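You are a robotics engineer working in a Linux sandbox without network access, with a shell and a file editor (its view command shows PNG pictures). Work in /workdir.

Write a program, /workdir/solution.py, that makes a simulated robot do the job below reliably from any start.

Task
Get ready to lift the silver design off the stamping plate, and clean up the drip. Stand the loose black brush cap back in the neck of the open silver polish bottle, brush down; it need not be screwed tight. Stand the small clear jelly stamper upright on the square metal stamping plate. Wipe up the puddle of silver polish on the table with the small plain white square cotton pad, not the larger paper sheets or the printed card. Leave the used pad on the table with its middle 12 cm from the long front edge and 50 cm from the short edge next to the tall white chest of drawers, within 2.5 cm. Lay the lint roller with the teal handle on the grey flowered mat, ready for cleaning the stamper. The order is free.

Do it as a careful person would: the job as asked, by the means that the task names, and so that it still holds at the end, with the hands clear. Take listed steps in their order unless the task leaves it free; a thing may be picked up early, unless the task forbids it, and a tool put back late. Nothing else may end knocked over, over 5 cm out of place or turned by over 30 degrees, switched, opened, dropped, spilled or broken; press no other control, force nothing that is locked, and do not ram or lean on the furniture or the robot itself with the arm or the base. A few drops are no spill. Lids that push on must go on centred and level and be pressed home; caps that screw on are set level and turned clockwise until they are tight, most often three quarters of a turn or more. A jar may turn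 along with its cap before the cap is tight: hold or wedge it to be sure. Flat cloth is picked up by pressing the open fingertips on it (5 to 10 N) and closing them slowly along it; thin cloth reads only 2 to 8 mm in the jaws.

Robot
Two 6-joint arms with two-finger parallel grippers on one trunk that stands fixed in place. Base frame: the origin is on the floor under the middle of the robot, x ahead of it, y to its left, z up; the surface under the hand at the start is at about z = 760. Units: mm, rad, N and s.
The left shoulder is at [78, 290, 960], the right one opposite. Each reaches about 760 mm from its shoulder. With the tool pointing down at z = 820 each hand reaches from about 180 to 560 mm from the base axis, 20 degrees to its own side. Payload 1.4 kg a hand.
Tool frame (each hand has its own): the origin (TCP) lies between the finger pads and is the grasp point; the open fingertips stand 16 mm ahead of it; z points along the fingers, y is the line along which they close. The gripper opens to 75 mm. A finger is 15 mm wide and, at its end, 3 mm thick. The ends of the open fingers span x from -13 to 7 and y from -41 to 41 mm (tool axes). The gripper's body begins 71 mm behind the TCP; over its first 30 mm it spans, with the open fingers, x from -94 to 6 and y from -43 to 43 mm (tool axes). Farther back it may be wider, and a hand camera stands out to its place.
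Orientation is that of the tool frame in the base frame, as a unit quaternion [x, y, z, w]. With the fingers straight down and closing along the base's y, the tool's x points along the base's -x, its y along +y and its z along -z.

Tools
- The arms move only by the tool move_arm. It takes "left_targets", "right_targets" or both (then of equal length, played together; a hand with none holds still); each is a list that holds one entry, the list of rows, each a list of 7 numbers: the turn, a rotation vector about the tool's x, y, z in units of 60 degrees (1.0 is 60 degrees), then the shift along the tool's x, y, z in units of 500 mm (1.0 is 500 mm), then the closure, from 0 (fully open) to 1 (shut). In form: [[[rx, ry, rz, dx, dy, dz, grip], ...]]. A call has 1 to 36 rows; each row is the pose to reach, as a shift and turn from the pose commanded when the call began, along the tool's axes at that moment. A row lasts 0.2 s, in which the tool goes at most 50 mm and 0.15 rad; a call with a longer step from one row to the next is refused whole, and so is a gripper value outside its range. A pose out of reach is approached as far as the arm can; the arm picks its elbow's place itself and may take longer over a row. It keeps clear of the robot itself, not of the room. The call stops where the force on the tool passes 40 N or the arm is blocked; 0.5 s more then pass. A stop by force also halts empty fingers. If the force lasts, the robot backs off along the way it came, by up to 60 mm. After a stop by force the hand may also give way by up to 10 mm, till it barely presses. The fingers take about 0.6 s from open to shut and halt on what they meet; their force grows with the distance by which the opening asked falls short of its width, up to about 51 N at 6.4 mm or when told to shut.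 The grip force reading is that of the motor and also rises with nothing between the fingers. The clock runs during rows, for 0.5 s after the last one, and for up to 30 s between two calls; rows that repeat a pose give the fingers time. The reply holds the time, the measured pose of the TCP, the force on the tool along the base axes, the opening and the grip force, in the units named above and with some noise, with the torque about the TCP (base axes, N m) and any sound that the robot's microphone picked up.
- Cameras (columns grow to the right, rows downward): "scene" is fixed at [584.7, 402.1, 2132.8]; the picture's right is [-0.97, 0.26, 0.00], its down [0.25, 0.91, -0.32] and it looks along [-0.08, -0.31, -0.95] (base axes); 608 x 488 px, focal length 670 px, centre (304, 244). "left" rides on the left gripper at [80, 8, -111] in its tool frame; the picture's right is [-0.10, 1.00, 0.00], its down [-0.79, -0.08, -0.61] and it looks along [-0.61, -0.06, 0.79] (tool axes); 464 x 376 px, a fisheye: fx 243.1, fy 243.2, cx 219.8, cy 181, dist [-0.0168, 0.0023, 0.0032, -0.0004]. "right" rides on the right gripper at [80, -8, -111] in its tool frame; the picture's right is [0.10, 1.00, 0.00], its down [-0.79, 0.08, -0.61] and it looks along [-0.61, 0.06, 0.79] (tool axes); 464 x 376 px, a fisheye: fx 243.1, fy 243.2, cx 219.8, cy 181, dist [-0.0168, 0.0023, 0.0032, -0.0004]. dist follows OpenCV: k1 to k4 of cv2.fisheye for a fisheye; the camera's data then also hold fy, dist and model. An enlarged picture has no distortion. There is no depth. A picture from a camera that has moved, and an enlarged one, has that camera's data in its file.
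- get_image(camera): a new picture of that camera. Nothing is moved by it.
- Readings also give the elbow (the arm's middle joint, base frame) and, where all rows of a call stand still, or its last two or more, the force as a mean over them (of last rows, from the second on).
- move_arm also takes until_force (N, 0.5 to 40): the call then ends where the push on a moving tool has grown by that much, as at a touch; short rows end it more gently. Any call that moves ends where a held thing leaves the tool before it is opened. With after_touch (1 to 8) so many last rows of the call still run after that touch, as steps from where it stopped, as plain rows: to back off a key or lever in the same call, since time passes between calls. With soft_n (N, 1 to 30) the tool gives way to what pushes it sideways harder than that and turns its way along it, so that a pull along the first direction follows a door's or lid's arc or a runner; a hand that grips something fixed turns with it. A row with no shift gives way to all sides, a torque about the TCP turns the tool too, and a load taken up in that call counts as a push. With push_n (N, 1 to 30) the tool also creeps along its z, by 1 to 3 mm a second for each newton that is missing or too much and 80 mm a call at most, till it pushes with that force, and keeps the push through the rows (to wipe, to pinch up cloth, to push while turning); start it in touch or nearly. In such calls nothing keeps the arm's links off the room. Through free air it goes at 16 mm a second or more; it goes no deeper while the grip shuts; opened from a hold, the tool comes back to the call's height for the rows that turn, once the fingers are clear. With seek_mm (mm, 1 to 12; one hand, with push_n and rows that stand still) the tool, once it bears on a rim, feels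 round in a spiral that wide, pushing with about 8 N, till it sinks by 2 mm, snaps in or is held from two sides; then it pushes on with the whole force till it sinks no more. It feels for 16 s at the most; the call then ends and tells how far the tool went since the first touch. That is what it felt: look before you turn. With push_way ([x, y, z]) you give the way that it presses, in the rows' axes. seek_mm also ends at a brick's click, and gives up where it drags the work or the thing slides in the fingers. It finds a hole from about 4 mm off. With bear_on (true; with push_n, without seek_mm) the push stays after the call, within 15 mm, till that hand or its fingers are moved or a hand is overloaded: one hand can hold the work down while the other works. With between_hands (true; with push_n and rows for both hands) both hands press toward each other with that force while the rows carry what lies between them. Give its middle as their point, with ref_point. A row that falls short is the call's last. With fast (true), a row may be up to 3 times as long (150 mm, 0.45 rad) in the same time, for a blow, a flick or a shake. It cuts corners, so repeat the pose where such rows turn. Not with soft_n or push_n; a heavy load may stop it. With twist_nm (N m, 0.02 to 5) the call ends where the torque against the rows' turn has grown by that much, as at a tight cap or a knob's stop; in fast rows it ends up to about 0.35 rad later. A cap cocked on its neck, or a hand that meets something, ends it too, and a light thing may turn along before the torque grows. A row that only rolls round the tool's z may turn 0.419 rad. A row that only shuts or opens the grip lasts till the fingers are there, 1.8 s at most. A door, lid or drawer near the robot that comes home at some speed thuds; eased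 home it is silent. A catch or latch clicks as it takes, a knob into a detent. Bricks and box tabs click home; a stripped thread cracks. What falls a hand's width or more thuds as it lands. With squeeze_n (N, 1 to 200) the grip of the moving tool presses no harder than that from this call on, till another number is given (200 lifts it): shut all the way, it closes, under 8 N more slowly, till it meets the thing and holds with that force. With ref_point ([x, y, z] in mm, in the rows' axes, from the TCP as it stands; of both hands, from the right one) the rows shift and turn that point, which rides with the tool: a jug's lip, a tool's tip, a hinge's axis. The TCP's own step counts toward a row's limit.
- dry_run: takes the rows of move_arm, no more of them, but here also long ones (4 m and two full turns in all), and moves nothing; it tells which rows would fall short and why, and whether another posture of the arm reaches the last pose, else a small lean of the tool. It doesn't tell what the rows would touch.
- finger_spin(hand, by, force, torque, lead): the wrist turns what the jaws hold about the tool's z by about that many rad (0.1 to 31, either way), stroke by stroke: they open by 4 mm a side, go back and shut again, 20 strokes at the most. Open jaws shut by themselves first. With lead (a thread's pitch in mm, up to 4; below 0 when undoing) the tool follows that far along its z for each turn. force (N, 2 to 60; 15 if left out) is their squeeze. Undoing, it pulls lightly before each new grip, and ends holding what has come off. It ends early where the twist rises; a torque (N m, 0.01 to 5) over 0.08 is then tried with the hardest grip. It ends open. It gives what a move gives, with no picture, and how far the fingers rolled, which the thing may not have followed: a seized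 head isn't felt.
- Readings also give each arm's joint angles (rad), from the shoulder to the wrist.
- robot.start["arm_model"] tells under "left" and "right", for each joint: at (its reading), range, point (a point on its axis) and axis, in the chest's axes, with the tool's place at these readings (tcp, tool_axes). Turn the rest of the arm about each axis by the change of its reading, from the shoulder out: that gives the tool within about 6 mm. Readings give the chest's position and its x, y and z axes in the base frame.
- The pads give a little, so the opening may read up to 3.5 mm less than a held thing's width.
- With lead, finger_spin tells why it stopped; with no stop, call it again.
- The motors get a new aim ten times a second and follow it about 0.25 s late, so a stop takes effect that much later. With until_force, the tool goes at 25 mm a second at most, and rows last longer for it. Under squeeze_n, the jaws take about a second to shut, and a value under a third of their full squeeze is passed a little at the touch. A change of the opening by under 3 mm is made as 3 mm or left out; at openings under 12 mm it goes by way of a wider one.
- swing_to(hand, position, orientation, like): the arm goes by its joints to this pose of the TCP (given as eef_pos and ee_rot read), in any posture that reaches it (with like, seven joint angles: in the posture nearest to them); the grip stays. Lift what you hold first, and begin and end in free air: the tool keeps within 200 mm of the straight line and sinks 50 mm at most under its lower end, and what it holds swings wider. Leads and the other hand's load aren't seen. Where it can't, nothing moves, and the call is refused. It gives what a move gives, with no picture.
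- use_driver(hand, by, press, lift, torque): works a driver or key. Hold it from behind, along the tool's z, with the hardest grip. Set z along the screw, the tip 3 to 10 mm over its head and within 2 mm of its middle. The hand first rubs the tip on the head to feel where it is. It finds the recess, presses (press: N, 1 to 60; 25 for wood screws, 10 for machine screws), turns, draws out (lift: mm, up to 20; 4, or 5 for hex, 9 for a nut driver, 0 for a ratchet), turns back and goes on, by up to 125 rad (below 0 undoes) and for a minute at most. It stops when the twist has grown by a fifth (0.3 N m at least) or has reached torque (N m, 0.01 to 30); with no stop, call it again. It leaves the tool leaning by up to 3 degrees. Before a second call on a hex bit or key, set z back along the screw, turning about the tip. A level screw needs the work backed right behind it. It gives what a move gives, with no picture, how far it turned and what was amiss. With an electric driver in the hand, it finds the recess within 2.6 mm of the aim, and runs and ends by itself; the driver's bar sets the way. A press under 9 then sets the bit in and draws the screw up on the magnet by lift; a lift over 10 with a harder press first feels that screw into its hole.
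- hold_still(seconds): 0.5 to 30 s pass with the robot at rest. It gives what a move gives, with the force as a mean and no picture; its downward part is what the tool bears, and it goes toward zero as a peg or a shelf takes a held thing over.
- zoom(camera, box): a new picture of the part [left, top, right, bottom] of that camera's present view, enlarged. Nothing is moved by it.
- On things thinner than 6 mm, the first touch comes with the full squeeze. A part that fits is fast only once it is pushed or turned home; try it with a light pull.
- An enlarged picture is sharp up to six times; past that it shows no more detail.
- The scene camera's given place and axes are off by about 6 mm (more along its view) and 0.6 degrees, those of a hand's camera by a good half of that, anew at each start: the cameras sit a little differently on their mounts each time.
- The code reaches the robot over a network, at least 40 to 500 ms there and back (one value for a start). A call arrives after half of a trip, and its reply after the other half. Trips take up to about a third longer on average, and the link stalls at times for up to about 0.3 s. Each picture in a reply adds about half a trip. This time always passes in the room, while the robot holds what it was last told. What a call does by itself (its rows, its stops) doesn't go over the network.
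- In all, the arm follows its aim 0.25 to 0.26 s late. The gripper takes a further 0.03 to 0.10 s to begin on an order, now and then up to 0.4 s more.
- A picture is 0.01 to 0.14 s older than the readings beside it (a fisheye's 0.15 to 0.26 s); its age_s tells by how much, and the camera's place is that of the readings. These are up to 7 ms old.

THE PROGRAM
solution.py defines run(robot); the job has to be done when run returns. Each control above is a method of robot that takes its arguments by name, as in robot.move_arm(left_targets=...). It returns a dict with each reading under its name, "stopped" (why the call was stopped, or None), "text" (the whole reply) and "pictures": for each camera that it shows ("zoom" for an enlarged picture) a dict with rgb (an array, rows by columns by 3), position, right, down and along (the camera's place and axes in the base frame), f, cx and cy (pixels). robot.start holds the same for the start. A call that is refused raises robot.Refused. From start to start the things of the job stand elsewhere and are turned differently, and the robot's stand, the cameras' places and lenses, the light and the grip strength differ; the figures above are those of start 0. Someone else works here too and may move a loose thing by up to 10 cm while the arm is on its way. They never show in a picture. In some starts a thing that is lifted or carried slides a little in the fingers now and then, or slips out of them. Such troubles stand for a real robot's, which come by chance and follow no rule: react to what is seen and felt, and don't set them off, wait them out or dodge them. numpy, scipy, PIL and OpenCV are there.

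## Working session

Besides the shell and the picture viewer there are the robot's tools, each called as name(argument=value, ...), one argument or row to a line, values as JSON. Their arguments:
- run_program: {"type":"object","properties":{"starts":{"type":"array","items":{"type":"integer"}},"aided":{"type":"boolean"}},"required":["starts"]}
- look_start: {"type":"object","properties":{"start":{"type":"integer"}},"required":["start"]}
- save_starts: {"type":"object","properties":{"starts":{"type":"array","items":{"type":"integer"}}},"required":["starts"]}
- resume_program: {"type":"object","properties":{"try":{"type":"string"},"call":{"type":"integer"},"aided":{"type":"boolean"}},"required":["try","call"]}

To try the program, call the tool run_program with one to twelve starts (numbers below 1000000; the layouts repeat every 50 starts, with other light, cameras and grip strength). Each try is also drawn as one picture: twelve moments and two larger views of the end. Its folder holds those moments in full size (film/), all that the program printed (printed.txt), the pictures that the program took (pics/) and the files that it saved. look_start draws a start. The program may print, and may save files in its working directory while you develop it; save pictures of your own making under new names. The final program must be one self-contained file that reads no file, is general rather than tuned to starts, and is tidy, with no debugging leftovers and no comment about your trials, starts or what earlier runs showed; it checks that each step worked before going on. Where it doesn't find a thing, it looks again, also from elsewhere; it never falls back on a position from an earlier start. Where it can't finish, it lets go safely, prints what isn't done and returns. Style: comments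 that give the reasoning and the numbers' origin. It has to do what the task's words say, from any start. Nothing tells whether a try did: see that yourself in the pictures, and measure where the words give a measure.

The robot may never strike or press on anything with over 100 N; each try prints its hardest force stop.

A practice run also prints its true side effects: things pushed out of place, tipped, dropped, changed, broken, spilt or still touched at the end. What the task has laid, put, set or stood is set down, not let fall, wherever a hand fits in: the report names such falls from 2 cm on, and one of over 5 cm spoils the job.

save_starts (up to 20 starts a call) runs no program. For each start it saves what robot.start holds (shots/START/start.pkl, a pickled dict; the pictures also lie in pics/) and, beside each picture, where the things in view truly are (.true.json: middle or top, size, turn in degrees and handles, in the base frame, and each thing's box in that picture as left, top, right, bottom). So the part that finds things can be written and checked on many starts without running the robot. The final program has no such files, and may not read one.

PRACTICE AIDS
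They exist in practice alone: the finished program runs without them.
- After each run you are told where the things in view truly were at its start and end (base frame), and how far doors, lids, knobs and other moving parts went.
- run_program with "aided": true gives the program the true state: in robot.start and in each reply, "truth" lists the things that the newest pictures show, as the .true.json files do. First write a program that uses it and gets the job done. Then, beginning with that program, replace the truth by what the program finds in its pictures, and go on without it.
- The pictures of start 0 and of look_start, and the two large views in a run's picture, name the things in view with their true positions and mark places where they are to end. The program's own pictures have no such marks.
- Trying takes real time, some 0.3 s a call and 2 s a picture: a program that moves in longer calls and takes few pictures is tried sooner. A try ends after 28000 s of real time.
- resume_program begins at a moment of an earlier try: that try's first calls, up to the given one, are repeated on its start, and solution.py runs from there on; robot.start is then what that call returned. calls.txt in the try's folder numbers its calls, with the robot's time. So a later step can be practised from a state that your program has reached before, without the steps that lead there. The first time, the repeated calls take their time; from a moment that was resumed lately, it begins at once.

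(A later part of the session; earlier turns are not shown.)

```bash
cd /workdir; cat > t39.py <<'E'
from data import *
np.set_printoptions(precision=1,suppress=True,linewidth=200,formatter={'float':lambda x:f'{x:5.1f}'})
run,side,n0,n1=sys.argv[1],sys.argv[2],int(sys.argv[3]),int(sys.argv[4])
C=dev.calls(run);r=type('R',(),{})();r.start=pickle.load(open('shots/2/start.pkl','rb'));a=Arm(r,side)
def Q(c):
    a.reply=c[2];p,R=a.reading();return a.inverse(p,R)[0]
aim=None
for n,c in enumerate(C[:n1]):
    if side+'_joint angles' not in c[2]: continue
    q=Q(c)
    if c[0]=='move_arm' and side+'_targets' in c[1]:
        rows=np.array(c[1][side+'_targets'][0])
        if aim is None or n<n0: aim=a.forward(q);qa=q
        else:
            aim=aim[0]+aim[1]@rows[-1,3:6]*500,aim[1]@spin(rows[-1,:3]*np.pi/3);q1=a.inverse(*aim)[0]
            print(n,len(rows),'cmd',(q1-qa)*1e3,'got',(q-qp)*1e3,'lead',(q1-q)*1e3,'F',np.round(c[2][side+'_contact_force']).astype(int));qa=q1
    elif n>=n0 and np.abs(q-qp).max()>5e-4: print('    creep',(q-qp)*1e3)
    qp=q
E
python t39.py 040_start5 left 88 155;  python t39.py 040_start1 right 88 150
```

```text
90 18 cmd [ 31.3 117.0 -71.5 -92.0   4.7  55.5] got [ 27.7 101.2 -60.5 -93.4  -0.7  59.1] lead [  4.3  15.1  -8.7  -1.1   5.5  -2.4] F [-6  1  2]
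94 6 cmd [ -9.5  21.9   0.3  11.4   0.0   0.0] got [ -5.4  32.7 -19.7  16.1  -0.8  -3.2] lead [  0.2   4.3  11.4  -5.8   6.2   0.7] F [-7  0  0]
98 3 cmd [ -9.4   5.5   0.1  11.4   0.0   0.0] got [ -6.1   3.8   4.5   2.8   0.6   0.9] lead [ -3.1   6.0   6.9   2.8   5.6  -0.1] F [-7  0  1]
    creep [ -0.0   0.4  -1.1   0.8  -0.0  -0.1]
101 2 cmd [ -3.8   4.7   0.1   1.0   0.0  -0.0] got [ -3.9   0.8  -1.5   2.0   0.9   4.9] lead [ -2.9   9.6   9.6   0.8   4.8  -5.0] F [-4 -1  0]
104 2 cmd [  0.9   8.8   0.1  -3.6  -0.0  -0.0] got [ -0.2   7.8  -3.2   0.1  -0.7  -2.7] lead [ -1.6  10.5  13.0  -3.1   5.5  -2.0] F [-6  0  2]
    creep [  0.0  -0.3  -0.2   0.5   0.0   0.0]
107 2 cmd [  1.1   7.0   0.1  -3.5  -0.0  -0.0] got [  2.5   7.4  10.3 -10.4  -0.3   5.0] lead [ -2.9  10.5   2.9   3.3   5.8  -7.0] F [6 0 0]
    creep [ -1.6   0.9  -2.7   3.2   0.5  -0.8]
110 1 cmd [  1.4   0.4  -0.0  -7.7  -0.0  -0.0] got [  0.6  -0.3   0.7  -6.5   0.4  -1.1] lead [ -0.5  10.3   4.9  -1.1   4.9  -5.1] F [-1  0  1]
    creep [ -0.2   1.8  -2.8   2.8  -1.6  -1.0]
113 1 cmd [  1.5   0.1  -0.0  -2.2  -0.0  -0.0] got [  0.0   0.2   0.1  -0.2   0.0   0.0] lead [  1.2   8.4   7.6  -5.9   6.4  -4.1] F [0 0 0]
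116 1 cmd [  1.5   0.1  -0.0  -2.7  -0.0  -0.0] got [  1.2  -1.9   8.9 -10.3   1.7   2.7] lead [  1.5  10.3  -1.4   1.9   4.7  -6.8] F [3 0 0]
119 1 cmd [  1.7   0.2  -0.0  -4.7  -0.0  -0.0] got [  1.7   1.6  -1.4  -5.9  -1.6   1.7] lead [  1.6   8.7  -0.1   3.4   6.3  -8.6] F [-7  1  2]
    creep [ -1.0   3.9  -8.4   8.3  -0.4  -6.2]
122 1 cmd [  1.6  -0.1  -0.0   2.2  -0.0   0.0] got [  1.6  -1.8   2.4   6.4   0.3  -5.4] lead [  2.5   6.5   5.8  -9.1   6.5   3.0] F [-13   0   2]
    creep [ -0.7   0.1  -3.9   3.3   1.4  -0.5]
125 4 cmd [  1.4  16.0   0.2 -16.4  -0.0  -0.0] got [  0.0  21.9 -18.6   5.2  -1.3  -4.4] lead [  4.5   0.6  28.5 -34.0   6.4   7.9] F [-7  1  2]
129 5 cmd [  0.9  20.3   0.3  -4.4  -0.0  -0.0] got [  1.2   5.9  22.8 -44.7  -0.2   9.8] lead [  4.2  15.0   5.9   6.2   6.5  -1.9] F [1 0 1]
    creep [  0.2   2.7  -5.5   6.3   0.1  -3.3]
133 3 cmd [  0.5  10.0   0.1   8.1  -0.0   0.0] got [  0.1  21.6  -7.0  18.9  -0.5  -4.9] lead [  4.4   0.7  18.6 -10.8   6.9   6.3] F [-6  1  1]
136 1 cmd [  0.3   0.5  -0.0 -10.0   0.0  -0.0] got [ -0.3  -2.6   4.9 -15.3   0.9   3.4] lead [  5.0   3.7  13.6  -5.6   6.1   2.9] F [3 1 1]
    creep [  0.1   3.3  -5.9   6.7  -0.6  -2.0]
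139 1 cmd [  0.0   0.3   0.0  -0.4  -0.0  -0.0] got [  0.2  -0.3   1.1  -1.1   0.0   0.4] lead [  4.7   1.0  18.5 -11.6   6.7   4.5] F [0 1 0]
142 6 cmd [ -0.1  27.0   0.3 -26.6  -0.0  -0.0] got [  1.4  12.6  10.8 -29.6  -1.2   6.3] lead [  3.2  15.2   8.0  -8.5   7.9  -1.8] F [-5  2  2]
145 3 cmd [ -1.3  11.0   0.1 -10.4   0.0  -0.0] got [ -1.0   9.9 -11.0   0.6 -13.4  -4.5] lead [  2.8  16.3  19.2 -19.4  21.3   2.6] F [-4  1  4]
    creep [  0.5  -3.7   7.8  -8.6  -0.0   4.6]
149 10 cmd [ -3.3 -52.2  -0.6  63.2   0.0   0.1] got [ -2.2  -4.5  -7.5  52.8   5.3  -3.8] lead [  1.3 -27.8  18.4  -0.4  16.1   1.9] F [ 5 -1 -4]
    creep [  0.2  -0.5   1.1  -0.9   0.0   0.4]
152 7 cmd [ -0.3 -27.9  -0.4  -7.9   0.0  -0.0] got [ -0.9 -34.7   7.9  -6.9   6.4   5.5] lead [  1.6 -20.5   9.0  -0.5   9.6  -4.1] F [12  0 -3]
    creep [  1.7  -4.5   7.2  -8.4   0.2   3.1]
90 6 cmd [-21.2  30.5 -23.3 -37.8  -2.7 -37.0] got [-18.0  19.7 -21.5 -34.4   0.4 -32.9] lead [ -3.3   6.5   6.8 -11.9  -3.8  -8.6] F [-1  1  0]
    creep [  0.0   0.3   0.3  -0.6   0.0   0.0]
94 6 cmd [ 12.7  23.4   0.2   6.1   0.1  -0.0] got [  5.5  22.6  -3.4   3.5  -1.6  -4.7] lead [  3.9   7.0  10.1  -8.8  -2.2  -3.9] F [-3 -7  1]
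    creep [  0.1   0.4  -1.2   0.9   0.0   0.2]
98 4 cmd [ 12.7   9.1   0.2   0.8   0.0  -0.0] got [  9.1  -0.1  10.2  -9.9  -1.7  -6.4] lead [  7.3  15.9   1.3   1.1  -0.5   2.3] F [-1 -4  0]
    creep [  0.2  -0.1   0.6  -0.3   0.0   0.3]
101 2 cmd [  3.8   9.0   0.1  -3.0   0.0  -0.0] got [  4.1   9.5  -0.3  -0.6   0.6  -0.9] lead [  6.9  15.5   1.1  -1.0  -1.2   3.0] F [ 0 -1  0]
104 1 cmd [ -0.1   4.0  -0.0  -5.7  -0.0   0.0] got [  1.6  10.8  -4.8   1.3   1.8   5.0] lead [  5.1   8.6   5.9  -8.0  -3.0  -2.0] F [-3 -6  2]
107 1 cmd [ -1.1   0.2  -0.0  -4.3  -0.0   0.0] got [ -0.2   8.0 -10.5   2.2  -0.0  -0.4] lead [  4.2   1.0  16.5 -14.8  -3.0  -1.6] F [-3 -7  1]
110 1 cmd [ -1.4  -0.0  -0.0   0.6   0.0  -0.0] got [  0.1   0.5  -1.1   0.7   0.0   0.2] lead [  2.8   0.5  17.5 -14.9  -3.0  -1.8] F [-2 -6  0]
113 1 cmd [ -1.6  -0.0  -0.0   1.1   0.0  -0.0] got [ -1.2  -1.3   2.0  -3.4  -1.0  -0.3] lead [  2.4   1.8  15.5 -10.5  -2.0  -1.5] F [-1 -1  1]
    creep [  0.2   1.2   1.7  -3.9  -0.8   2.0]
116 1 cmd [ -1.7  -0.2  -0.0   4.9   0.0  -0.0] got [ -0.7   0.3   1.3   7.9   1.5   1.7] lead [  1.2   0.1  12.6  -9.6  -2.7  -5.2] F [-1 -3  1]
119 1 cmd [ -1.8   0.2  -0.0  -5.5  -0.0   0.0] got [ -0.8   0.3  -1.2  -4.0   0.7  -3.3] lead [  0.2  -0.0  13.8 -11.0  -3.4  -1.9] F [-3 -7  1]
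122 1 cmd [ -1.8   0.1  -0.0  -1.0  -0.0   0.0] got [ -1.1  -0.7  -0.4  -3.8  -2.6   3.2] lead [ -0.5   0.8  14.1  -8.2  -0.7  -5.1] F [-2 -6  2]
    creep [ -0.7  -0.6   0.5  -0.8  -0.1  -1.1]
125 4 cmd [ -1.7  17.3  -0.0  -8.5   0.0  -0.0] got [ -0.9   9.3  10.0 -14.3   0.7  -2.8] lead [ -0.5   9.4   3.6  -1.7  -1.3  -1.2] F [-2 -4  1]
129 5 cmd [ -1.9  21.1  -0.0 -13.6   0.0  -0.0] got [ -0.7  17.3   8.7 -25.8   0.7  -2.8] lead [ -1.8  13.1  -5.2  10.4  -2.0   1.6] F [1 1 1]
    creep [ -0.3   2.0  -4.6   5.0  -1.7   3.3]
133 2 cmd [ -0.8   4.8  -0.0  -1.1   0.0  -0.0] got [  0.2  -3.2  16.2 -15.5   1.7  -3.4] lead [ -2.5  19.1 -16.8  19.9  -2.0   1.7] F [1 2 1]
    creep [ -0.0  18.8 -24.5  25.1  -0.1   4.7]
136 1 cmd [ -0.6   0.4  -0.0  -9.4  -0.0   0.0] got [ -0.4   1.6  -0.9  -7.5  -0.9   0.6] lead [ -2.6  -0.9   8.6  -7.1  -1.1  -3.6] F [-3 -5  1]
    creep [ -0.2  -1.9   3.2  -3.0   0.0  -3.2]
139 1 cmd [ -0.1   1.8  -0.0  -2.4  -0.0   0.0] got [ -0.1  -0.3   1.1  -0.9  -0.0  -0.2] lead [ -2.4   3.2   4.2  -5.6  -1.1  -0.2] F [0 0 0]
142 6 cmd [  0.2  28.4   0.0 -26.7   0.0   0.0] got [ -0.7  12.1   6.3 -34.5   1.6  -1.3] lead [ -1.6  19.5  -2.0   2.2  -2.7   1.1] F [0 2 2]
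    creep [  0.0   2.2  -4.0   4.4   0.8   1.2]
145 4 cmd [  1.0  14.5   0.0   0.2   0.0  -0.0] got [  1.1   6.9  -1.1  -5.5  16.4   1.2] lead [ -1.8  24.9   3.0   3.6 -19.9  -1.3] F [-4 -6  1]
149 10 cmd [  3.3 -47.6   0.1  63.3   0.0  -0.0] got [  1.0  -3.1  -8.5  60.4   1.0   0.1] lead [  0.6 -19.8  11.6   6.6 -20.8  -1.5] F [ 1  2 -1]
```

```bash
cd /workdir; sed -i 's/    a.reply=c\[2\];p,R=a.reading();return a.inverse(p,R)\[0\]/    a.reply=c[2];return a.joints()/; s/>5e-4/>1.5e-3/; s/{x:5.1f}/{x:3.0f}/' t39.py; python t39.py 040_start5 left 88 172;  python t39.py 040_start1 right 88 150; python - <<'E'
import dev
C=dev.calls('040_start1');print(C[142][2]['text'][:900]);print({k:v for k,v in C[142][2].items() if k.startswith('right')})
E
```

```text
90 18 cmd [ 31 117 -72 -92   5  56] got [ 28 103 -68 -83   0  56] lead [  3  14  -4  -9   5  -0] F [-6  1  2]
94 6 cmd [ -9  22   0  12   0   0] got [ -6  32 -15  12   0  -2] lead [ -0   4  11  -9   5   2] F [-7  0  0]
98 3 cmd [ -9   6  -0  11   0   0] got [ -7   3   5   2   0   2] lead [ -2   7   6   0   5  -0] F [-7  0  1]
101 2 cmd [ -4   5  -0   1   0   0] got [ -3   0  -2   1   0   4] lead [ -3  12   8   0   5  -4] F [-4 -1  0]
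104 2 cmd [  1   9  -0  -4  -0   0] got [  0   5   2  -3   0   0] lead [ -2  16   6  -0   5  -4] F [-6  0  2]
107 2 cmd [  1   7   0  -3  -0  -0] got [  2  13   0   0   0   0] lead [ -3  10   6  -4   5  -4] F [6 0 0]
    creep [ -2   0   0  -2   0   0]
110 1 cmd [  1   0   0  -8   0   0] got [  0   0   0  -5   0   0] lead [  0  10   6  -4   5  -4] F [-1  0  1]
113 1 cmd [  1   0  -0  -2  -0  -0] got [  0   0   0   0   0   0] lead [  2  10   6  -7   5  -4] F [0 0 0]
116 1 cmd [  1   0  -0  -3  -0  -0] got [  2   0   7  -7   0   1] lead [  1  10  -1  -2   5  -5] F [3 0 0]
119 1 cmd [  2   0  -0  -5   0   0] got [  1   1   0  -7   0   0] lead [  2  10  -1  -0   5  -5] F [-7  1  2]
122 1 cmd [  2  -0   0   2   0   0] got [  2   2  -9  16   0  -8] lead [  2   7   8 -14   5   3] F [-13   0   2]
    creep [ -2   2  -3   3   0  -2]
125 4 cmd [  1  16   0 -16   0  -0] got [  0  17 -11  -2   0  -2] lead [  5   5  22 -31   5   7] F [-7  1  2]
    creep [  0   0   0   0   0   2]
129 5 cmd [  1  20   0  -4   0   0] got [  2   9  16 -36   0   5] lead [  4  16   6   1   5  -0] F [1 0 1]
133 3 cmd [  1  10   0   8   0   0] got [  0  23  -9  21   0  -5] lead [  4   3  15 -12   5   5] F [-6  1  1]
136 1 cmd [  0   0   0 -10   0   0] got [  0   0   0 -13   0   2] lead [  5   3  15  -9   5   3] F [3 1 1]
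139 1 cmd [  0   0  -0  -0  -0  -0] got [  0   0   2   0   0   0] lead [  5   4  13 -10   5   3] F [0 1 0]
142 6 cmd [ -0  27   0 -26   0   0] got [  2  12  10 -29  -2   5] lead [  3  19   3  -7   7  -2] F [-5  2  2]
145 3 cmd [ -1  11   0 -10   0  -0] got [ -2   9  -5  -6 -14  -2] lead [  3  21   8 -11  21  -0] F [-4  1  4]
    creep [  2   0   0   0   0   2]
149 10 cmd [ -3 -52   0  63   0   0] got [ -4  -6  -9  53   5  -5] lead [  2 -26  17  -1  16   3] F [ 5 -1 -4]
    creep [  0   0   0   2   0   0]
152 7 cmd [ -0 -28   0  -8  -0  -0] got [  0 -35  11 -13   6   7] lead [  2 -19   6   1  10  -4] F [12  0 -3]
    creep [  2  -1   2   0   0   0]
156 2 cmd [  1   8  -0 -14   0  -0] got [ -2   0   0  -3   0   0] lead [  2  -9   4 -10  10  -4] F [ 1  0 -1]
159 3 cmd [  1  14   0 -16  -0   0] got [  2   0  -4 -16   0   0] lead [  1   5   8  -9  10  -4] F [1 1 1]
162 5 cmd [  1  20   0  -1  -0  -0] got [  0   8   7 -14   1   1] lead [  2  16   1   4   9  -5] F [-2  0  2]
    creep [  2   0   0   0   0   0]
165 3 cmd [  0  12   0   2   0   0] got [  0   7   5  -2   2   0] lead [  0  21  -4   8   7  -5] F [0 0 1]
168 5 cmd [  1  25  -0 -25   0  -0] got [  0  27 -19   6  -7  -8] lead [  1  20  15 -22  14   3] F [-4  1  4]
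171 3 cmd [ -1  12  -0 -12   0   0] got [ -2   5   0  -7 -10   0] lead [  2  26  15 -27  24   3] F [-5  1  4]
90 6 cmd [-21  30 -23 -38  -3 -37] got [-18  23 -30 -27   0 -30] lead [ -3   7   7 -11  -3  -7] F [-1  1  0]
    creep [  0   2   0   0   0   0]
94 6 cmd [ 13  23  -0   6   0   0] got [  6  17   5  -4   0  -9] lead [  3  12   2  -1  -3   2] F [-3 -7  1]
98 4 cmd [ 13   9   0   1   0   0] got [ 10   5  -1   0  -2  -2] lead [  6  16   3   0  -1   4] F [-1 -4  0]
101 2 cmd [  4   9   0  -3   0  -0] got [  4  11   0   0   0   0] lead [  6  14   3  -3  -1   4] F [ 0 -1  0]
104 1 cmd [ -0   4   0  -6  -0  -0] got [  1   5   7 -10   0   0] lead [  5  13  -4   2  -1   4] F [-3 -6  2]
    creep [  0   0  -2   0   0   0]
107 1 cmd [ -1   0   0  -4  -0  -0] got [  0  11 -14   8   0   2] lead [  4   2  12 -11  -1   2] F [-3 -7  1]
110 1 cmd [ -1  -0   0   1   0   0] got [  0   0  -2   0   0   0] lead [  2   2  14 -10  -1   2] F [-2 -6  0]
113 1 cmd [ -2  -0  -0   1   0  -0] got [ -1   0   0  -1   0   0] lead [  2   2  14  -8  -1   2] F [-1 -1  1]
    creep [  0   0   6 -11   0   0]
116 1 cmd [ -2  -0   0   5  -0   0] got [  0   0   1  11   0   2] lead [ -0   2   7  -3  -1  -0] F [-1 -3  1]
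119 1 cmd [ -2   0   0  -5   0  -0] got [ -2   1  -5   1   0   0] lead [  0   1  12 -10  -1  -0] F [-3 -7  1]
122 1 cmd [ -2   0   0  -1   0   0] got [  0   0   0  -7   0   0] lead [ -2   1  12  -4  -1  -0] F [-2 -6  2]
    creep [ -2   0   0   0   0   0]
125 4 cmd [ -2  17  -0  -8   0   0] got [  0   7  10 -12   0  -2] lead [ -1  12   2  -0  -1   2] F [-2 -4  1]
129 5 cmd [ -2  21   0 -14   0   0] got [ -2  20   9 -26   0  -2] lead [ -1  13  -7  12  -1   4] F [1 1 1]
133 2 cmd [ -1   5   0  -1   0  -0] got [  0   0   7  -7   0   0] lead [ -2  17 -14  18  -1   4] F [1 2 1]
    creep [  0  15 -17  21   0   4]
136 1 cmd [ -1   0  -0  -9  -0   0] got [  0   0   1 -12   0  -2] lead [ -3   3   2  -0  -1   2] F [-3 -5  1]
139 1 cmd [ -0   2  -0  -2   0  -0] got [  0   0   0   0   0   0] lead [ -3   4   2  -3  -1   2] F [0 0 0]
142 6 cmd [  0  28  -0 -27  -0   0] got [  0  14   4 -33   2   0] lead [ -2  19  -2   4  -3   2] F [0 2 2]
145 4 cmd [  1  15  -0   0   0   0] got [  0   7  -4  -2  16   0] lead [ -2  26   2   6 -19   2] F [-4 -6  1]
    creep [  0   2   0   0   0   0]
149 10 cmd [  3 -48   0  63   0   0] got [  2  -5  -6  59   1   0] lead [ -0 -18   8  10 -20   2] F [ 1  2 -1]
time: 193.0
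left_eef_pos: [129.6, 488.3, 1005.1]
left_ee_rot: [-0.573, 0.82, 0.002, -0.002]
left_contact_force: [0.2, 0.7, 0.5]
left_torque: [-0.04, 0.03, 0.01]
left_width: 75.0
left_grip_force: 0.0
left_joint angles: [-1.215, -0.101, 0.0, 1.822, 1.421, 1.576, 0.007]
left_elbow: [58.1, 294.1, 1223.0]
right_eef_pos: [496.5, 50.4, 831.4]
right_ee_rot: [0.873, -0.193, 0.43, 0.121]
right_contact_force: [0.1, 2.5, 2.0]
right_torque: [-0.01, 0.03, -0.02]
right_width: 15.1
right_grip_force: 16.4
right_joint angles: [0.963, 1.211, 0.0, 0.939, 0.84, 2.489, -1.817]
right_elbow: [213.0, -81.0, 1053.0]
right joints allow a turn about the tool's z of: [0.698, -0.175]
chest position: [-0.0, -0.0, 959.8]
chest axes: [[1.0, 0.0, 0.0], [0.0, 1.0, 0.0], [0.0, 0.0, 1.0]]
{'right_eef_pos': [496.5, 50.4, 831.4], 'right_ee_rot': [0.873, -0.193, 0.43, 0.121], 'right_contact_force': [0.1, 2.5, 2.0], 'right_torque': [-0.01, 0.03, -0.02], 'right_width': 15.1, 'right_grip_force': 16.4, 'right_joint angles': [0.963, 1.211, 0.0, 0.939, 0.84, 2.489, -1.817], 'right_elbow': [213.0, -81.0, 1053.0], "right joints allow a turn about the tool's z of": [0.698, -0.175]}
```

```bash
cd /workdir; python - <<'E'
import dev,numpy as np
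C=dev.calls('040_start5')
for n in range(214,228):
    c=C[n]
    if 'left_eef_pos' in c[2] and c[0]=='move_arm': print(n,len(c[1].get('left_targets',[[]])[0]),c[2]['left_eef_pos'],c[2]['left_ee_rot'],c[2]['left_joint angles'],c[2]['left_width'],c[2]['left_contact_force'])
E
for s in 3 8; do echo == $s; cut -c1-200 runs/040_start$s/log.txt | grep -v "SURVEY\|no locate"; done
```

```text
216 10 [534.8, 25.5, 836.1] [-0.599, 0.638, -0.302, -0.378] [0.222, 1.194, 0.0, 1.009, 0.817, 0.567, 1.794] 15.2 [-1.9, 1.1, -0.8]
219 3 [538.6, 24.6, 836.4] [-0.595, 0.645, -0.309, -0.368] [0.223, 1.194, 0.0, 1.007, 0.792, 0.576, 1.796] 15.2 [7.5, 0.4, -1.8]
222 3 [539.3, 24.9, 835.0] [-0.596, 0.646, -0.308, -0.364] [0.223, 1.194, 0.0, 1.005, 0.791, 0.583, 1.794] 28.5 [1.3, 0.1, -0.3]
223 10 [531.0, 28.9, 887.0] [-0.597, 0.646, -0.307, -0.365] [0.218, 1.059, 0.0, 1.052, 0.888, 0.583, 1.787] 28.5 [6.5, 0.0, -1.7]
224 8 [514.2, 42.0, 963.4] [-0.595, 0.647, -0.308, -0.364] [0.199, 0.883, 0.0, 1.077, 1.065, 0.579, 1.752] 28.5 [9.6, -1.0, 0.8]
225 25 [130.6, 490.5, 1005.4] [-0.571, 0.821, -0.001, -0.003] [-1.215, -0.087, 0.0, 1.808, 1.426, 1.573, 0.003] 28.5 [0.2, 0.7, 0.9]
== 3
[52] ERRAND the brush cap left cost 0.7 lean at place 46 grip [-14.1   0.  780.2] goal [   1.4 -735.8   57.2] 96
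[56]    fit the brush cap moved [ 0.  -0.2] [-0.7] score 0.43 reach 12 camz 872
[59]   approach z 815 [-0.7  1.9  3.4] 1.0deg
[60]    fit the brush cap moved [0.8 0.1] [1.4] score 0.43 reach 3 camz 838
[63]   approach z 796 [-1.7  1.1 -4.1] 1.0deg
[66]   settle x1 z 787 [ 1.6 -0.9  3.5]
[69]   settle x1 z 780 [ 0.9 -0.6  1.1]
[70]   jaws 0 15.4
[76]   travelled, height 72 w 15.4
[77]    grip slip [-0.7 -0.1  2. ] 1.7 q 0.62 w 15.4
[80]   approach z 889 [2.1 5.2 8. ] 0.5deg
[81]    grip slip [-0.7 -0.2 -0.8] -11.0 q 0.39 w 15.4
[81]    fit the bottle's neck moved [4.4 0.4] [] score 0.13 reach 4 camz 1030
[85]   travelled, height 80 w 15.4
[88]   approach z 790 [ 0.  -2.1  8.6] 0.8deg
[89]    grip slip [ 2.5 -0.1  1.2] 27.8 q 0.37 w 15.4
[92]   settle x1 z 786 [ 2.4 -0.1  2.6]
[95]   settle x1 z 778 [ 0.3  0.3 -0.9]
[96]   jaws 28.0 28.3
[99] Could not stand the brush cap in the bottle this time: the open bottle is not where it was
[115] ERRAND the brush cap left cost 0.7 lean at place 46 grip [-14.1   0.  780.2] goal [   1.5 -735.9   57.2] 96
[119]    fit the brush cap moved [ 0.2 -0.4] [0.7] score 0.41 reach 12 camz 875
[122]   approach z 815 [-2.   0.6  1.5] 0.6deg
[123]    fit the brush cap moved [-0.2 -0.3] [0.4] score 0.44 reach 3 camz 838
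[126]   approach z 796 [-0.6 -0.2 -1.8] 0.9deg
[132]   settle x2 z 787 [-0.8  0.  -1.6]
[138]   settle x2 z 780 [-0.9  0.6 -1. ]
[139]   jaws 0 14.8
[145]   travelled, height 70 w 14.8
[146]    grip slip [-0.3  0.  -0.5] 0.3 q 0.61 w 14.8
[149]   approach z 886 [-0.5  2.7 13.2] 0.5deg
[150]    grip slip [-1.2 -0.   2.2] -11.2 q 0.37 w 14.8
[150]    fit the bottle's neck moved [0.2 0.7] [] score 0.25 reach 4 camz 1033
[154]   travelled, height 67 w 14.8
[157]   approach z 791 [-1.1 -2.2  8.5] 0.9deg
[158]    grip slip [-0.1 -0.  -0.1] 0.1 q 0.53 w 14.8
[161]   settle x1 z 785 [ 1.5 -0.9  1.4]
[164]   settle x1 z 777 [2.3 0.  1.3]
[165]   jaws 28.0 27.7
[168] Could not stand the brush cap in the bottle this time: the open bottle is not where it was
[184] ERRAND the stamper left cost 0.9 lean at place 40 grip [  0.   0. 801.] goal [  -7.7   11.4 -760. ] -22
[188]    fit the stamper moved [5.4 0.2] [] score 0.18 reach 12 camz 908
[191] Could not stand the stamper on the plate this time: the stamper is not where it was
[207] ERRAND the stamper left cost 0.9 lean at place 40 grip [  0.   0. 801.] goal [  -7.7   11.4 -760. ] -22
[211]    fit the stamper moved [ 3.8 -1.9] [] score 0.19 reach 12 camz 907
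[214] Could not stand the stamper on the plate this time: the stamper is not where it was
[230] ERRAND the lint roller left cost 1.7 lean at place 25 grip [-42.   0. 783.] goal [ -78.7  -81.8 -760. ] -68
[234]    fit the lint roller moved [-3.2  2.1] [-0.7] score 0.62 reach 12 camz 916
[237]   approach z 818 [1.2 1.2 1.3] 1.0deg
[238]    fit the lint roller moved [-0.8  0.3] [0.4] score 0.67 reach 3 camz 883
[241]   approach z 799 [0.9 1.3 1.7] 0.8deg
[250]   settle x3 z 790 [ 1.8  0.1 -0.4]
[256]   settle x2 z 783 [-0.1 -0.6 -1. ]
[257]   jaws 0 16.0
[263]   travelled, height 51 w 16.0
[264]    grip slip [ 1.2 -0.1 -2.2] -0.9 q 0.39 w 16.0
[267]   approach z 793 [-1.3  2.4  2.7] 0.7deg
[268]    grip slip [ 0.3  0.1 -0.4] 0.0 q 0.45 w 16.0
[271]   settle x1 z 787 [ 0.5  0.9 -1. ]
[277]   settle x2 z 779 [ 4.4 -1.   3.4]
[278]   jaws 44.0 44.0
[298]   edge [ 432.1 -250.   760. ] [-1.  0.  0.] (array([ 234.7, -263.2,  760. ]), array([-1.,  0.,  0.]))
[304]   edge [ 268.4 -500.2  760. ] [-0. -1.  0.] (array([ 267.6, -651.4,  760. ]), array([ 0., -1.,  0.]))
[305] PAD GOAL error [ 1.7 -6.9]
[305] PADSLIDE left cost 0.5 [[ 403.5   32.4    7. ]
 [ 403.1  146.5   15. ]
 [ 355.3 -151.8    6. ]]
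[310]    fit the cotton pad moved [0. 0.] [0.] score 1.15 reach 12 camz 943
[313]   approach z 800 [ 5.8 -0.3 10.5] 1.8deg
[314]    fit the cotton pad moved [0.1 0.3] [0.] score 1.01 reach 6 camz 917
[317]   approach z 782 [ 1.5  0.8 -0.5] 1.8deg
[318]   pressed [1.7 0.6 2.7]
[322]    fit the cotton pad moved [-0.9 -3. ] [0.] score 0.73 reach 10 camz 889
[326]    fit the cotton pad moved [0.3 0. ] [0.] score 0.74 reach 10 camz 889
[326]   slid, pad off [ 2.3 -1.6] hand off pad [2.4 3.6 1.8] F [1.9, -2.4, 5.8]
[330]    fit the cotton pad moved [1.4 0. ] [0.7] score 0.58 reach 10 camz 894
[330]   slid, pad off [ -0.5 -10.9] hand off pad [0.9 3.6 4.9] F [1.0, -4.3, 6.9]
[335]    fit the cotton pad moved [1.1 1.6] [2.9] score 0.32 reach 10 camz 887
[339]    fit the cotton pad moved [0.8 0.2] [-1.] score 0.37 reach 10 camz 887
[339]   slid, pad off [ 4.3 -1.1] hand off pad [-0.9  1.8  5.9] F [-4.0, 7.8, 3.4]
[341]   jaws 32 32.2
[347]    fit the cotton pad moved [-5.3 -3.4] [-0.6] score 0.09 reach 5 camz 887
[347]    fit the cotton pad moved [ 3.1 -1.7] [-1.6] score 0.43 reach 10 camz 915
[347]   clings False lift [-1.7  4.2 27.8]
[352] Could not wipe up the puddle this time: the left arm was stopped: out of reach
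[406] Could not wipe up the puddle this time: neither arm can slide the pad along its way
[422] Not done: stand the brush cap in the bottle; stand the stamper on the plate; wipe up the puddle
== 8
[58] ERRAND the brush cap left cost 0.7 lean at place 46 grip [-14.1   0.  780.2] goal [-304.2 -655.7   57.2] 72
[62]    fit the brush cap moved [-0.2 -0.6] [-1.3] score 0.44 reach 12 camz 876
[65]   approach z 815 [-2.2 -0.6  3.4] 1.4deg
[66]    fit the brush cap moved [ 0.  -0.1] [0.7] score 0.45 reach 3 camz 845
[69]   approach z 796 [-0.4  0.1 -1. ] 0.8deg
[72]   settle x1 z 787 [ 1.5 -1.1 -0.6]
[81]   settle x3 z 780 [ 0.3  0.6 -1.5]
[82]   jaws 0 15.1
[88]   travelled, height 95 w 15.1
[89]    grip slip [ 0.8  0.  -1.9] -0.4 q 0.59 w 15.1
[92]   approach z 885 [2.5 4.2 8.4] 0.9deg
[93]    grip slip [ 0.2 -0.8  0.2] -12.0 q 0.39 w 15.1
[93]    fit the bottle's neck moved [ 5.7 -1.6] [] score 0.14 reach 4 camz 1028
[97]   travelled, height 98 w 14.8
[100]   approach z 790 [ 1.6 -2.7 10.2] 0.7deg
[101]    grip slip [0.5 0.5 0.3] 24.1 q 0.31 w 14.8
[104]   settle x1 z 785 [ 2.2 -2.   1.2]
[107]   settle x1 z 777 [1.1 0.2 1.5]
[108]   jaws 28.0 27.9
[111] Could not stand the brush cap in the bottle this time: the open bottle is not where it was
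[127] ERRAND the brush cap left cost 0.7 lean at place 44 grip [-14.6   0.  779.9] goal [-265.6 -667.3   57.2] 75
[131]    fit the brush cap moved [-0.2 -0.4] [0.7] score 0.48 reach 12 camz 876
[134]   approach z 815 [-2.5  0.9 -1.4] 0.7deg
[135]    fit the brush cap moved [ 0.1 -0.2] [-0.7] score 0.44 reach 3 camz 836
[138]   approach z 796 [ 0.5 -2.2  0.6] 0.1deg
[147]   settle x3 z 787 [-0.6  1.4 -6.5]
[150]   settle x1 z 780 [-0.6  1.5  0.5]
[151]   jaws 0 15.0
[157]   travelled, height 95 w 14.8
[158]    grip slip [-0.2 -0.2 -0.8] -1.1 q 0.55 w 14.8
[161]   approach z 888 [ 2.7  3.2 10.5] 0.6deg
[162]    grip slip [-0.5 -0.5  0.3] -9.6 q 0.45 w 14.8
[162]    fit the bottle's neck moved [ 5.7 -1.6] [] score 0.16 reach 4 camz 1034
[166]   travelled, height 80 w 14.8
[169]   approach z 790 [ 1.  -1.7  9.9] 1.1deg
[170]    grip slip [0.1 0.4 0.1] -0.6 q 0.56 w 14.8
[173]   settle x1 z 785 [ 2.1 -1.2  3.7]
[179]   settle x2 z 777 [ 1.5 -1.5  3. ]
[180]   jaws 28.0 27.9
[183] Could not stand the brush cap in the bottle this time: the open bottle is not where it was
[199] ERRAND the stamper left cost 0.8 lean at place 45 grip [  0.   0. 801.] goal [  -9.3   13.1 -760. ] -60
[203]    fit the stamper moved [-0.8  0.2] [] score 0.38 reach 12 camz 899
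[206]   approach z 836 [-1.7  0.1 -1.6] 0.2deg
[207]    fit the stamper moved [ 0.1 -0.1] [] score 0.37 reach 3 camz 859
[210]   approach z 817 [ 0.8 -0.7  1.3] 0.1deg
[213]   settle x1 z 808 [ 1.3 -0.9  1.9]
[222]   settle x3 z 801 [-0.5  0.  -2.3]
[223]   jaws 0 32.1
[229]   travelled, height 13 w 32.1
[230]    grip slip [0. 0. 0.] 0.0 q 0.20 w 32.1
[231]    fit the plate moved [-8.  -4.4] [0.4] score 0.32 reach 6 camz 840
[234]   approach z 812 [-0.8  3.1 -2. ] 1.9deg
[235]    grip slip [ 0.5 -0.1  0. ] -0.9 q 0.25 w 32.1
[238]   settle x1 z 806 [0.1 1.9 3.9]
[244]   settle x2 z 798 [ 0.3 -1.7  1.8]
[245]   jaws 50.0 50.0
[264] ERRAND the lint roller left cost 2.5 lean at place 0 grip [-56.   0. 783.] goal [-102.4  -26.4 -760. ] -83
[268]    fit the lint roller moved [0.9 2.2] [-0.1] score 0.65 reach 12 camz 968
[271]   approach z 818 [ 2.6 -0.7  3.8] 1.2deg
[272]    fit the lint roller moved [-0.1  0.5] [-0.1] score 0.53 reach 3 camz 934
[275]   approach z 799 [-1.5  0.3 -1.9] 1.0deg
[278]   settle x1 z 790 [-0.6  0.3  0.4]
[281]   settle x1 z 783 [0.5 0.9 0.6]
[282]   jaws 0 17.5
[288]   travelled, height 129 w 17.4
[289]    grip slip [ 1.9 -0.3  1.3] -1.4 q 0.30 w 17.4
[293]   approach z 796 [0.9 3.2 4.7] 1.9deg
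[294]    grip slip [ 0.5 -0.1  0.1] 0.0 q 0.32 w 17.4
[297]   settle x1 z 790 [2.  2.1 1.3]
[303]   settle x2 z 782 [ 2.1 -2.5  0.2]
[304]   jaws 44.0 44.4
[324]   edge [ 323.5 -250.   760. ] [-1.  0.  0.] None
[324]   edge [ 323.5 -520.   760. ] [-1.  0.  0.] (array([ 127.7, -510.5,  760. ]), array([-1., -0.,  0.]))
[330]   edge [ 162.6 -500.   760. ] [ 0. -1.  0.] None
[336]   edge [ 162.6 -500.   760. ] [ 0. -1.  0.] (array([ 167.3, -767.8,  760. ]), array([ 0., -1.,  0.]))
[337] PAD GOAL error [  1.  -14.7]
[337] PADSLIDE right cost 0.4 [[ 294.1  -56.1    7. ]
 [ 292.4   38.2   15. ]
 [ 247.5 -267.7    6. ]]
[342]    fit the cotton pad moved [ 0.4 -0.2] [-0.4] score 1.08 reach 12 camz 946
[345]   approach z 800 [3.6 3.4 4. ] 1.0deg
[346]    fit the cotton pad moved [-0.1  0.5] [0.2] score 0.91 reach 6 camz 911
[349]   approach z 782 [-2.   0.7  1. ] 1.0deg
[350]   pressed [-1.9  0.7  3.1]
[354]    fit the cotton pad moved [-0.3  0.6] [0.] score 0.72 reach 10 camz 888
[354]   slid, pad off [-0.6 -2.7] hand off pad [-1.6  0.1  2.3] F [-3.2, -3.8, 2.9]
[358]    fit the cotton pad moved [ 0.3 -0.8] [1.] score 0.48 reach 10 camz 888
[358]   slid, pad off [ 0.8 -4.2] hand off pad [-1.9  0.9  2.3] F [-1.1, -4.6, 3.8]
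[363]    fit the cotton pad moved [-4.8  6.4] [18.9] score 0.46 reach 10 camz 894
[367]    fit the cotton pad moved [0. 0.] [-0.7] score 0.50 reach 10 camz 893
[367]   slid, pad off [-1.1 -1.4] hand off pad [ 2.9 -5.5  5. ] F [3.4, 3.4, 5.2]
[369]   jaws 32 31.9
[374]    fit the cotton pad moved [-6.1  6.8] [3.3] score 0.25 reach 5 camz 894
[374]    fit the cotton pad moved [-5.2 -2.8] [-3.6] score 0.54 reach 10 camz 920
[374]   clings False lift [-4.4 -2.  25.7]
[512] Not done: stand the brush cap in the bottle; leave the pad at its place
```

```bash
cd /workdir; python ov.py 420 3 040_start3:77,81,150 040_start8:93,162 040_start3:188; grep SURVEY runs/040_start{3,8,5}/log.txt | cut -c1-420
```

```text
runs/040_start3/log.txt:[52] SURVEY open bottle [-79.1  30. ] | plate [-8.8 11.7 36.4] | brush cap [-20.5 -20.5  25.1] | stamper [-27.8 101.8] | lint roller [-355.5  262.9  -61.4] | cotton pad [-248.5 -149.7    8. ] stands 3 puddles [1184] scores  bottle 0.54/0.30 capped 0.56/0.44 plate 1.01/0.40 cap 0.87/0.35 stamper 0.40/0.35 roller 0.95/0.31 pad 1.27/0.64 stand 0.84/0.76
runs/040_start3/log.txt:[115] SURVEY open bottle [-79.   29.9] | plate [-8.6 11.6 36.4] | brush cap [-16.1 -17.4  24. ] | stamper [-27.7 101.8] | lint roller [-355.4  262.9  -61.3] | cotton pad [-248.3 -149.7    7.7] stands 3 puddles [1189] scores  bottle 0.55/0.30 capped 0.55/0.44 plate 0.98/0.40 cap 0.90/0.38 stamper 0.41/0.35 roller 0.96/0.32 pad 1.27/0.63 stand 0.83/0.76
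runs/040_start3/log.txt:[184] SURVEY open bottle [-79.   29.9] | plate [-7.7 11.4 36.2] | brush cap [-10.8 -15.9  24. ] | stamper [-27.7 101.8] | lint roller [-355.4  262.9  -61.4] | cotton pad [-248.3 -149.7    7.7] stands 3 puddles [1190] scores  bottle 0.55/0.30 capped 0.55/0.44 plate 0.90/0.41 cap 0.90/0.37 stamper 0.40/0.35 roller 0.96/0.32 pad 1.27/0.63 stand 0.83/0.76
runs/040_start3/log.txt:[207] SURVEY open bottle [-79.   29.9] | plate [-7.7 11.4 36.2] | brush cap [-10.8 -15.9  24. ] | stamper [-27.7 101.8] | lint roller [-355.4  262.8  -61.4] | cotton pad [-248.3 -149.7    7.7] stands 3 puddles [1194] scores  bottle 0.55/0.29 capped 0.55/0.43 plate 0.90/0.41 cap 0.89/0.34 stamper 0.41/0.35 roller 0.96/0.32 pad 1.27/0.63 stand 0.83/0.76
runs/040_start3/log.txt:[230] SURVEY open bottle [-79.   29.9] | plate [-7.7 11.4 36.2] | brush cap [-10.8 -15.9  24. ] | stamper [-27.7 101.8] | lint roller [-355.4  262.8  -61.4] | cotton pad [-248.3 -149.7    7.7] stands 3 puddles [1191] scores  bottle 0.55/0.29 capped 0.55/0.43 plate 0.90/0.41 cap 0.89/0.38 stamper 0.40/0.35 roller 0.96/0.31 pad 1.27/0.64 stand 0.83/0.76
runs/040_start3/log.txt:[297] SURVEY open bottle [-79.   29.9] | plate [-7.7 11.3 36. ] | brush cap [-10.8 -16.   24. ] | stamper [-27.6 101.6] | lint roller [-76.  -86.  -67.7] | cotton pad [-248.3 -149.7    7.7] stands 3 puddles [1188] scores  bottle 0.54/0.30 capped 0.55/0.44 plate 0.90/0.41 cap 0.85/0.37 stamper 0.41/0.37 roller 0.87/0.27 pad 1.27/0.63 stand 0.86/0.78
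runs/040_start3/log.txt:[368] SURVEY open bottle [-79.   29.9] | plate [-7.7 11.3 36. ] | brush cap [-10.9 -15.9  24. ] | stamper [-27.6 101.4] | lint roller [-76.  -86.1 -67.7] stands 3 puddles [777, 428] scores  bottle 0.56/0.30 capped 0.55/0.44 plate 0.90/0.36 cap 0.91/0.51 stamper 0.40/0.35 roller 0.86/0.27 pad 0.63/0.56 stand 0.83/0.75
runs/040_start3/log.txt:[422] SURVEY open bottle [-79.   29.9] | plate [-7.7 11.4 36.2] | brush cap [-10.9 -16.   24. ] | stamper [-27.6 101.5] | lint roller [-76.1 -86.  -67.8] | cotton pad [-289.8 -254.9    9.6] stands 3 puddles [412] scores  pad 0.68/0.58 pad 0.27/0.27 pad 0.39/0.38 pad 0.42/0.39 pad 0.38/0.36 pad 0.77/0.32 bottle 0.54/0.30 capped 0.55/0.44 plate 0.90/0.41 cap 0.87/0.34 stamper 0.41/0.37 roller 0.
runs/040_start8/log.txt:[58] SURVEY open bottle [-66.3  76.7] | plate [-8.9 11.8 36.8] | brush cap [-20.2 -20.1  25.4] | stamper [103.2  59.4] | lint roller [-282.6  287.2   38.9] | cotton pad [-247.7 -151.     8.2] stands 3 puddles [451, 139] scores  bottle 0.55/0.29 capped 0.41/0.32 plate 1.04/0.34 cap 0.82/0.38 stamper 0.37/0.28 roller 0.98/0.32 pad 1.23/0.81 stand 0.59/0.57
runs/040_start8/log.txt:[127] SURVEY open bottle [-66.3  76.5] | plate [-8.5 11.8 36.8] | brush cap [-12.7 -15.8  20.9] | stamper [103.3  59.2] | lint roller [-282.5  287.1   38.9] | cotton pad [-247.7 -151.2    8.4] stands 3 puddles [448, 142] scores  bottle 0.56/0.30 capped 0.41/0.31 plate 0.95/0.34 cap 0.87/0.40 stamper 0.38/0.28 roller 0.97/0.32 pad 1.23/0.81 stand 0.61/0.57
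runs/040_start8/log.txt:[199] SURVEY open bottle [-66.3  76.5] | plate [-9.3 13.1 36.6] | brush cap [ -8.7 -13.9  15.5] | stamper [103.3  59.2] | lint roller [-282.5  287.    38.9] | cotton pad [-247.7 -151.2    8.4] stands 3 puddles [459, 156] scores  bottle 0.56/0.30 capped 0.41/0.32 plate 0.94/0.34 cap 0.88/0.39 stamper 0.38/0.28 roller 0.97/0.32 pad 1.23/0.81 stand 0.62/0.57
runs/040_start8/log.txt:[264] SURVEY open bottle [-66.3  76.5] | plate [-9.3 13.  36.8] | brush cap [ -7.4 -17.2  12.4] | stamper [-18.3   6.9] | lint roller [-282.7  287.1   38.9] | cotton pad [-247.7 -151.2    8.4] stands 3 puddles [613] scores  bottle 0.56/0.30 capped 0.41/0.32 plate 0.94/0.34 cap 0.90/0.37 stamper 0.37/0.28 roller 0.98/0.31 pad 1.23/0.81 stand 0.61/0.57
runs/040_start8/log.txt:[323] SURVEY open bottle [-66.3  76.5] | plate [-9.3 13.  36.8] | brush cap [ -7.4 -17.2  12.7] | stamper [-18.2   6.9] | lint roller [-100.3  -28.   -82.4] | cotton pad [-247.7 -151.2    8.4] stands 3 puddles [486, 132] scores  bottle 0.57/0.30 capped 0.41/0.32 plate 0.93/0.34 cap 0.90/0.61 stamper 0.36/0.28 roller 0.85/0.38 pad 1.23/0.62 stand 0.61/0.57
runs/040_start8/log.txt:[395] SURVEY open bottle [-66.3  76.5] | plate [-9.3 13.  36.8] | brush cap [ -7.4 -17.2  12.4] | stamper [-18.2   6.9] | lint roller [-100.3  -28.   -82.4] stands 3 puddles [124] scores  bottle 0.57/0.30 capped 0.42/0.32 plate 0.93/0.34 cap 0.90/0.60 stamper 0.36/0.28 roller 0.85/0.38 pad 0.62/0.54 stand 0.62/0.57
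runs/040_start8/log.txt:[454] SURVEY open bottle [-66.3  76.5] | plate [-9.3 13.  36.8] | brush cap [ -7.2 -17.1  12.4] | stamper [-18.2   6.9] | lint roller [-100.3  -28.   -82.4] stands 3 puddles [110] scores  pad 0.61/0.56 pad 0.32/0.31 pad 0.33/0.29 pad 0.38/0.35 pad 0.31/0.31 pad 0.83/0.42 bottle 0.57/0.30 capped 0.42/0.32 plate 0.93/0.34 cap 0.90/0.61 stamper 0.36/0.28 roller 0.85/0.38 pad 0.62/0.54 stand 0.62/
runs/040_start8/log.txt:[512] SURVEY open bottle [-66.3  76.5] | plate [-9.3 13.  36.8] | brush cap [ -7.2 -17.1  12.4] | stamper [-18.2   6.9] | lint roller [-100.3  -28.   -82.4] stands 3 puddles [104] scores  pad 0.61/0.55 pad 0.32/0.31 pad 0.31/0.30 pad 0.41/0.36 pad 0.32/0.31 pad 0.83/0.42 bottle 0.57/0.30 capped 0.42/0.32 plate 0.92/0.33 cap 0.90/0.61 stamper 0.36/0.28 roller 0.85/0.38 pad 0.62/0.54 stand 0.61/
runs/040_start5/log.txt:[58] SURVEY open bottle [-58.4 -80.7] | plate [-8.7 11.8 36.2] | brush cap [-20.  -20.9  25.8] | stamper [ 77.4 139.4] | lint roller [-281.5  125.  -168.3] | cotton pad [-249.1 -148.7    7.7] stands 3 puddles [1160] scores  bottle 0.73/0.26 capped 0.45/0.27 plate 0.95/0.37 cap 0.70/0.38 stamper 0.42/0.28 roller 0.96/0.31 pad 1.26/0.55 stand 0.63/0.59
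runs/040_start5/log.txt:[244] SURVEY plate [-8.7 12.1 36.2] | stamper [ 77.4 139.5] | lint roller [-281.5  125.3 -168.3] | cotton pad [-249.2 -148.4    7.7] stands 3 puddles [1081] scores  bottle 0.28/0.27 capped 0.27/0.26 plate 1.15/0.41 cap 0.32/0.30 stamper 0.41/0.19 roller 0.96/0.31 pad 1.26/0.55 stand 0.63/0.62
runs/040_start5/log.txt:[306] SURVEY plate [-8.7 12.1 36.2] | stamper [ 77.4 139.5] | lint roller [-281.4  125.3 -168.3] | cotton pad [-249.2 -148.4    7.7] stands 3 puddles [1077] scores  cap 0.59/0.34 bottle 0.37/0.34 bottle 0.14/0.14 bottle 0.19/0.17 bottle 0.32/0.30 bottle 0.26/0.24 bottle 0.13/0.13 bottle 0.19/0.19 bottle 0.34/0.30 bottle 0.28/0.23 bottle 0.28/0.27 capped 0.28/0.27 plate 1.14/0.42 cap 0.32/0.30 
runs/040_start5/log.txt:[380] SURVEY plate [-8.7 12.1 36.2] | stamper [-10.   13.7] | lint roller [-281.5  125.3 -168.3] | cotton pad [-249.2 -148.4    7.7] stands 3 puddles [1077] scores  bottle 0.27/0.27 capped 0.27/0.26 plate 1.07/0.44 cap 0.32/0.26 stamper 0.30/0.17 roller 0.96/0.31 pad 1.26/0.55 stand 0.63/0.61
runs/040_start5/log.txt:[444] SURVEY plate [-8.8 12.1 36.2] | brush cap [-57.4 -66.5 270.4] | stamper [-9.9 13.8] | lint roller [-87.9 -25.6 -89.8] | cotton pad [-249.2 -148.4    7.7] stands 3 puddles [1077] scores  bottle 0.30/0.28 capped 0.31/0.27 plate 1.10/0.44 cap 0.57/0.32 stamper 0.31/0.17 roller 0.90/0.32 pad 1.27/0.54 stand 0.63/0.61
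runs/040_start5/log.txt:[518] SURVEY plate [-8.8 12.1 36.2] | brush cap [-57.4 -66.6 270.4] | stamper [-9.9 13.8] | lint roller [-87.8 -25.6 -89.9] | cotton pad [-292.9 -249.2    8. ] stands 3 puddles [366] scores  bottle 0.30/0.27 capped 0.31/0.27 plate 1.08/0.45 cap 0.57/0.33 stamper 0.31/0.17 roller 0.90/0.32 pad 0.88/0.55 stand 0.63/0.61
runs/040_start5/log.txt:[585] SURVEY plate [-8.8 12.1 36.2] | brush cap [-57.4 -66.6 270.4] | stamper [-9.9 13.8] | lint roller [-87.8 -25.6 -89.9] | cotton pad [-290.  -250.2    7.7] stands 3 puddles [121, 76] scores  bottle 0.30/0.28 capped 0.31/0.27 plate 1.10/0.44 cap 0.57/0.33 stamper 0.31/0.17 roller 0.90/0.32 pad 0.90/0.54 stand 0.63/0.61
```

View /workdir/v/a.png

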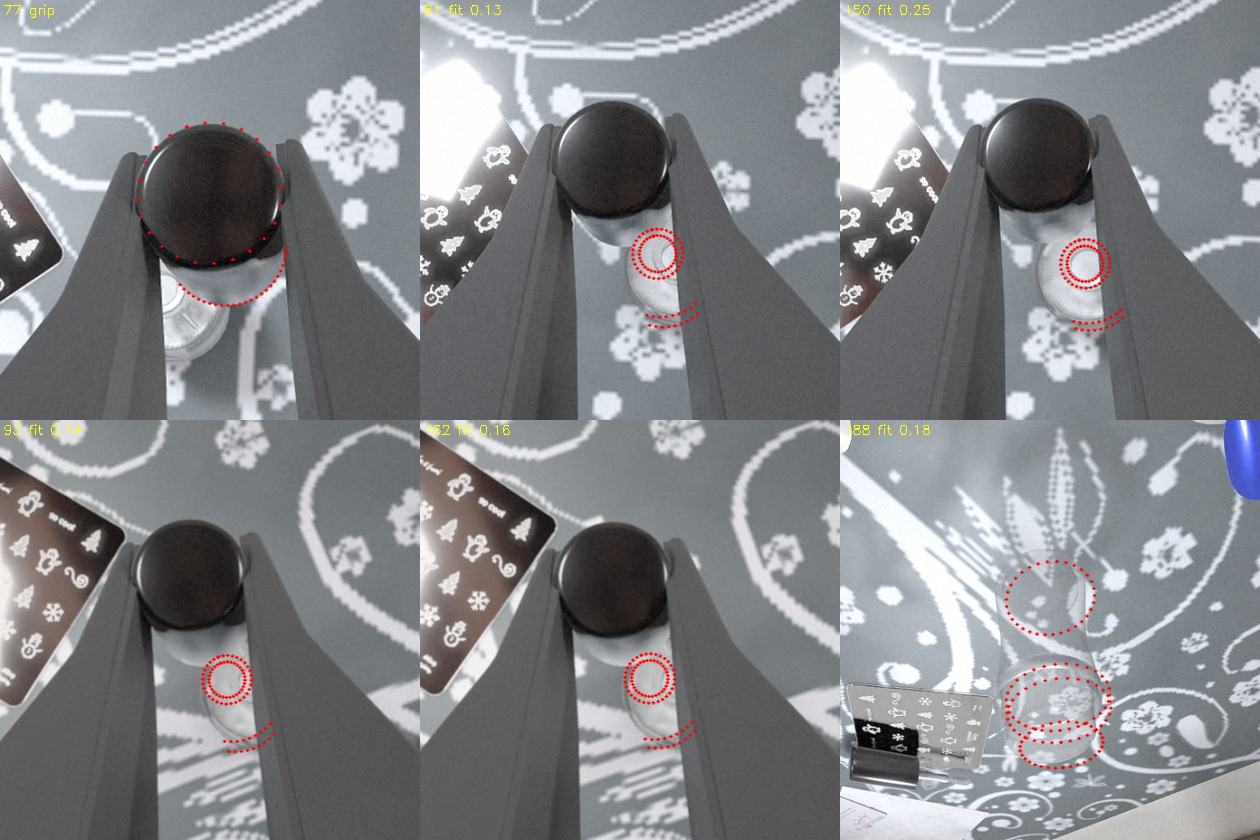

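```bash
cd /workdir; cat > t40.py <<'E'
from data import *
ims=[]
for s in (8,1):
    V=dev.views(f'040_start{s}',M)
    ims+=[cv2.resize(np.array(Image.open(f'shots/{s}/pics/000_scene.png').convert('RGB')),(608,488))]
    ims+=[cv2.resize(v.rgb,(608,488)) for v in tag(V,'edge')[-1:]]
save('v/a.png',tile(ims,2))
E
python t40.py
```

```text
(no output)
```

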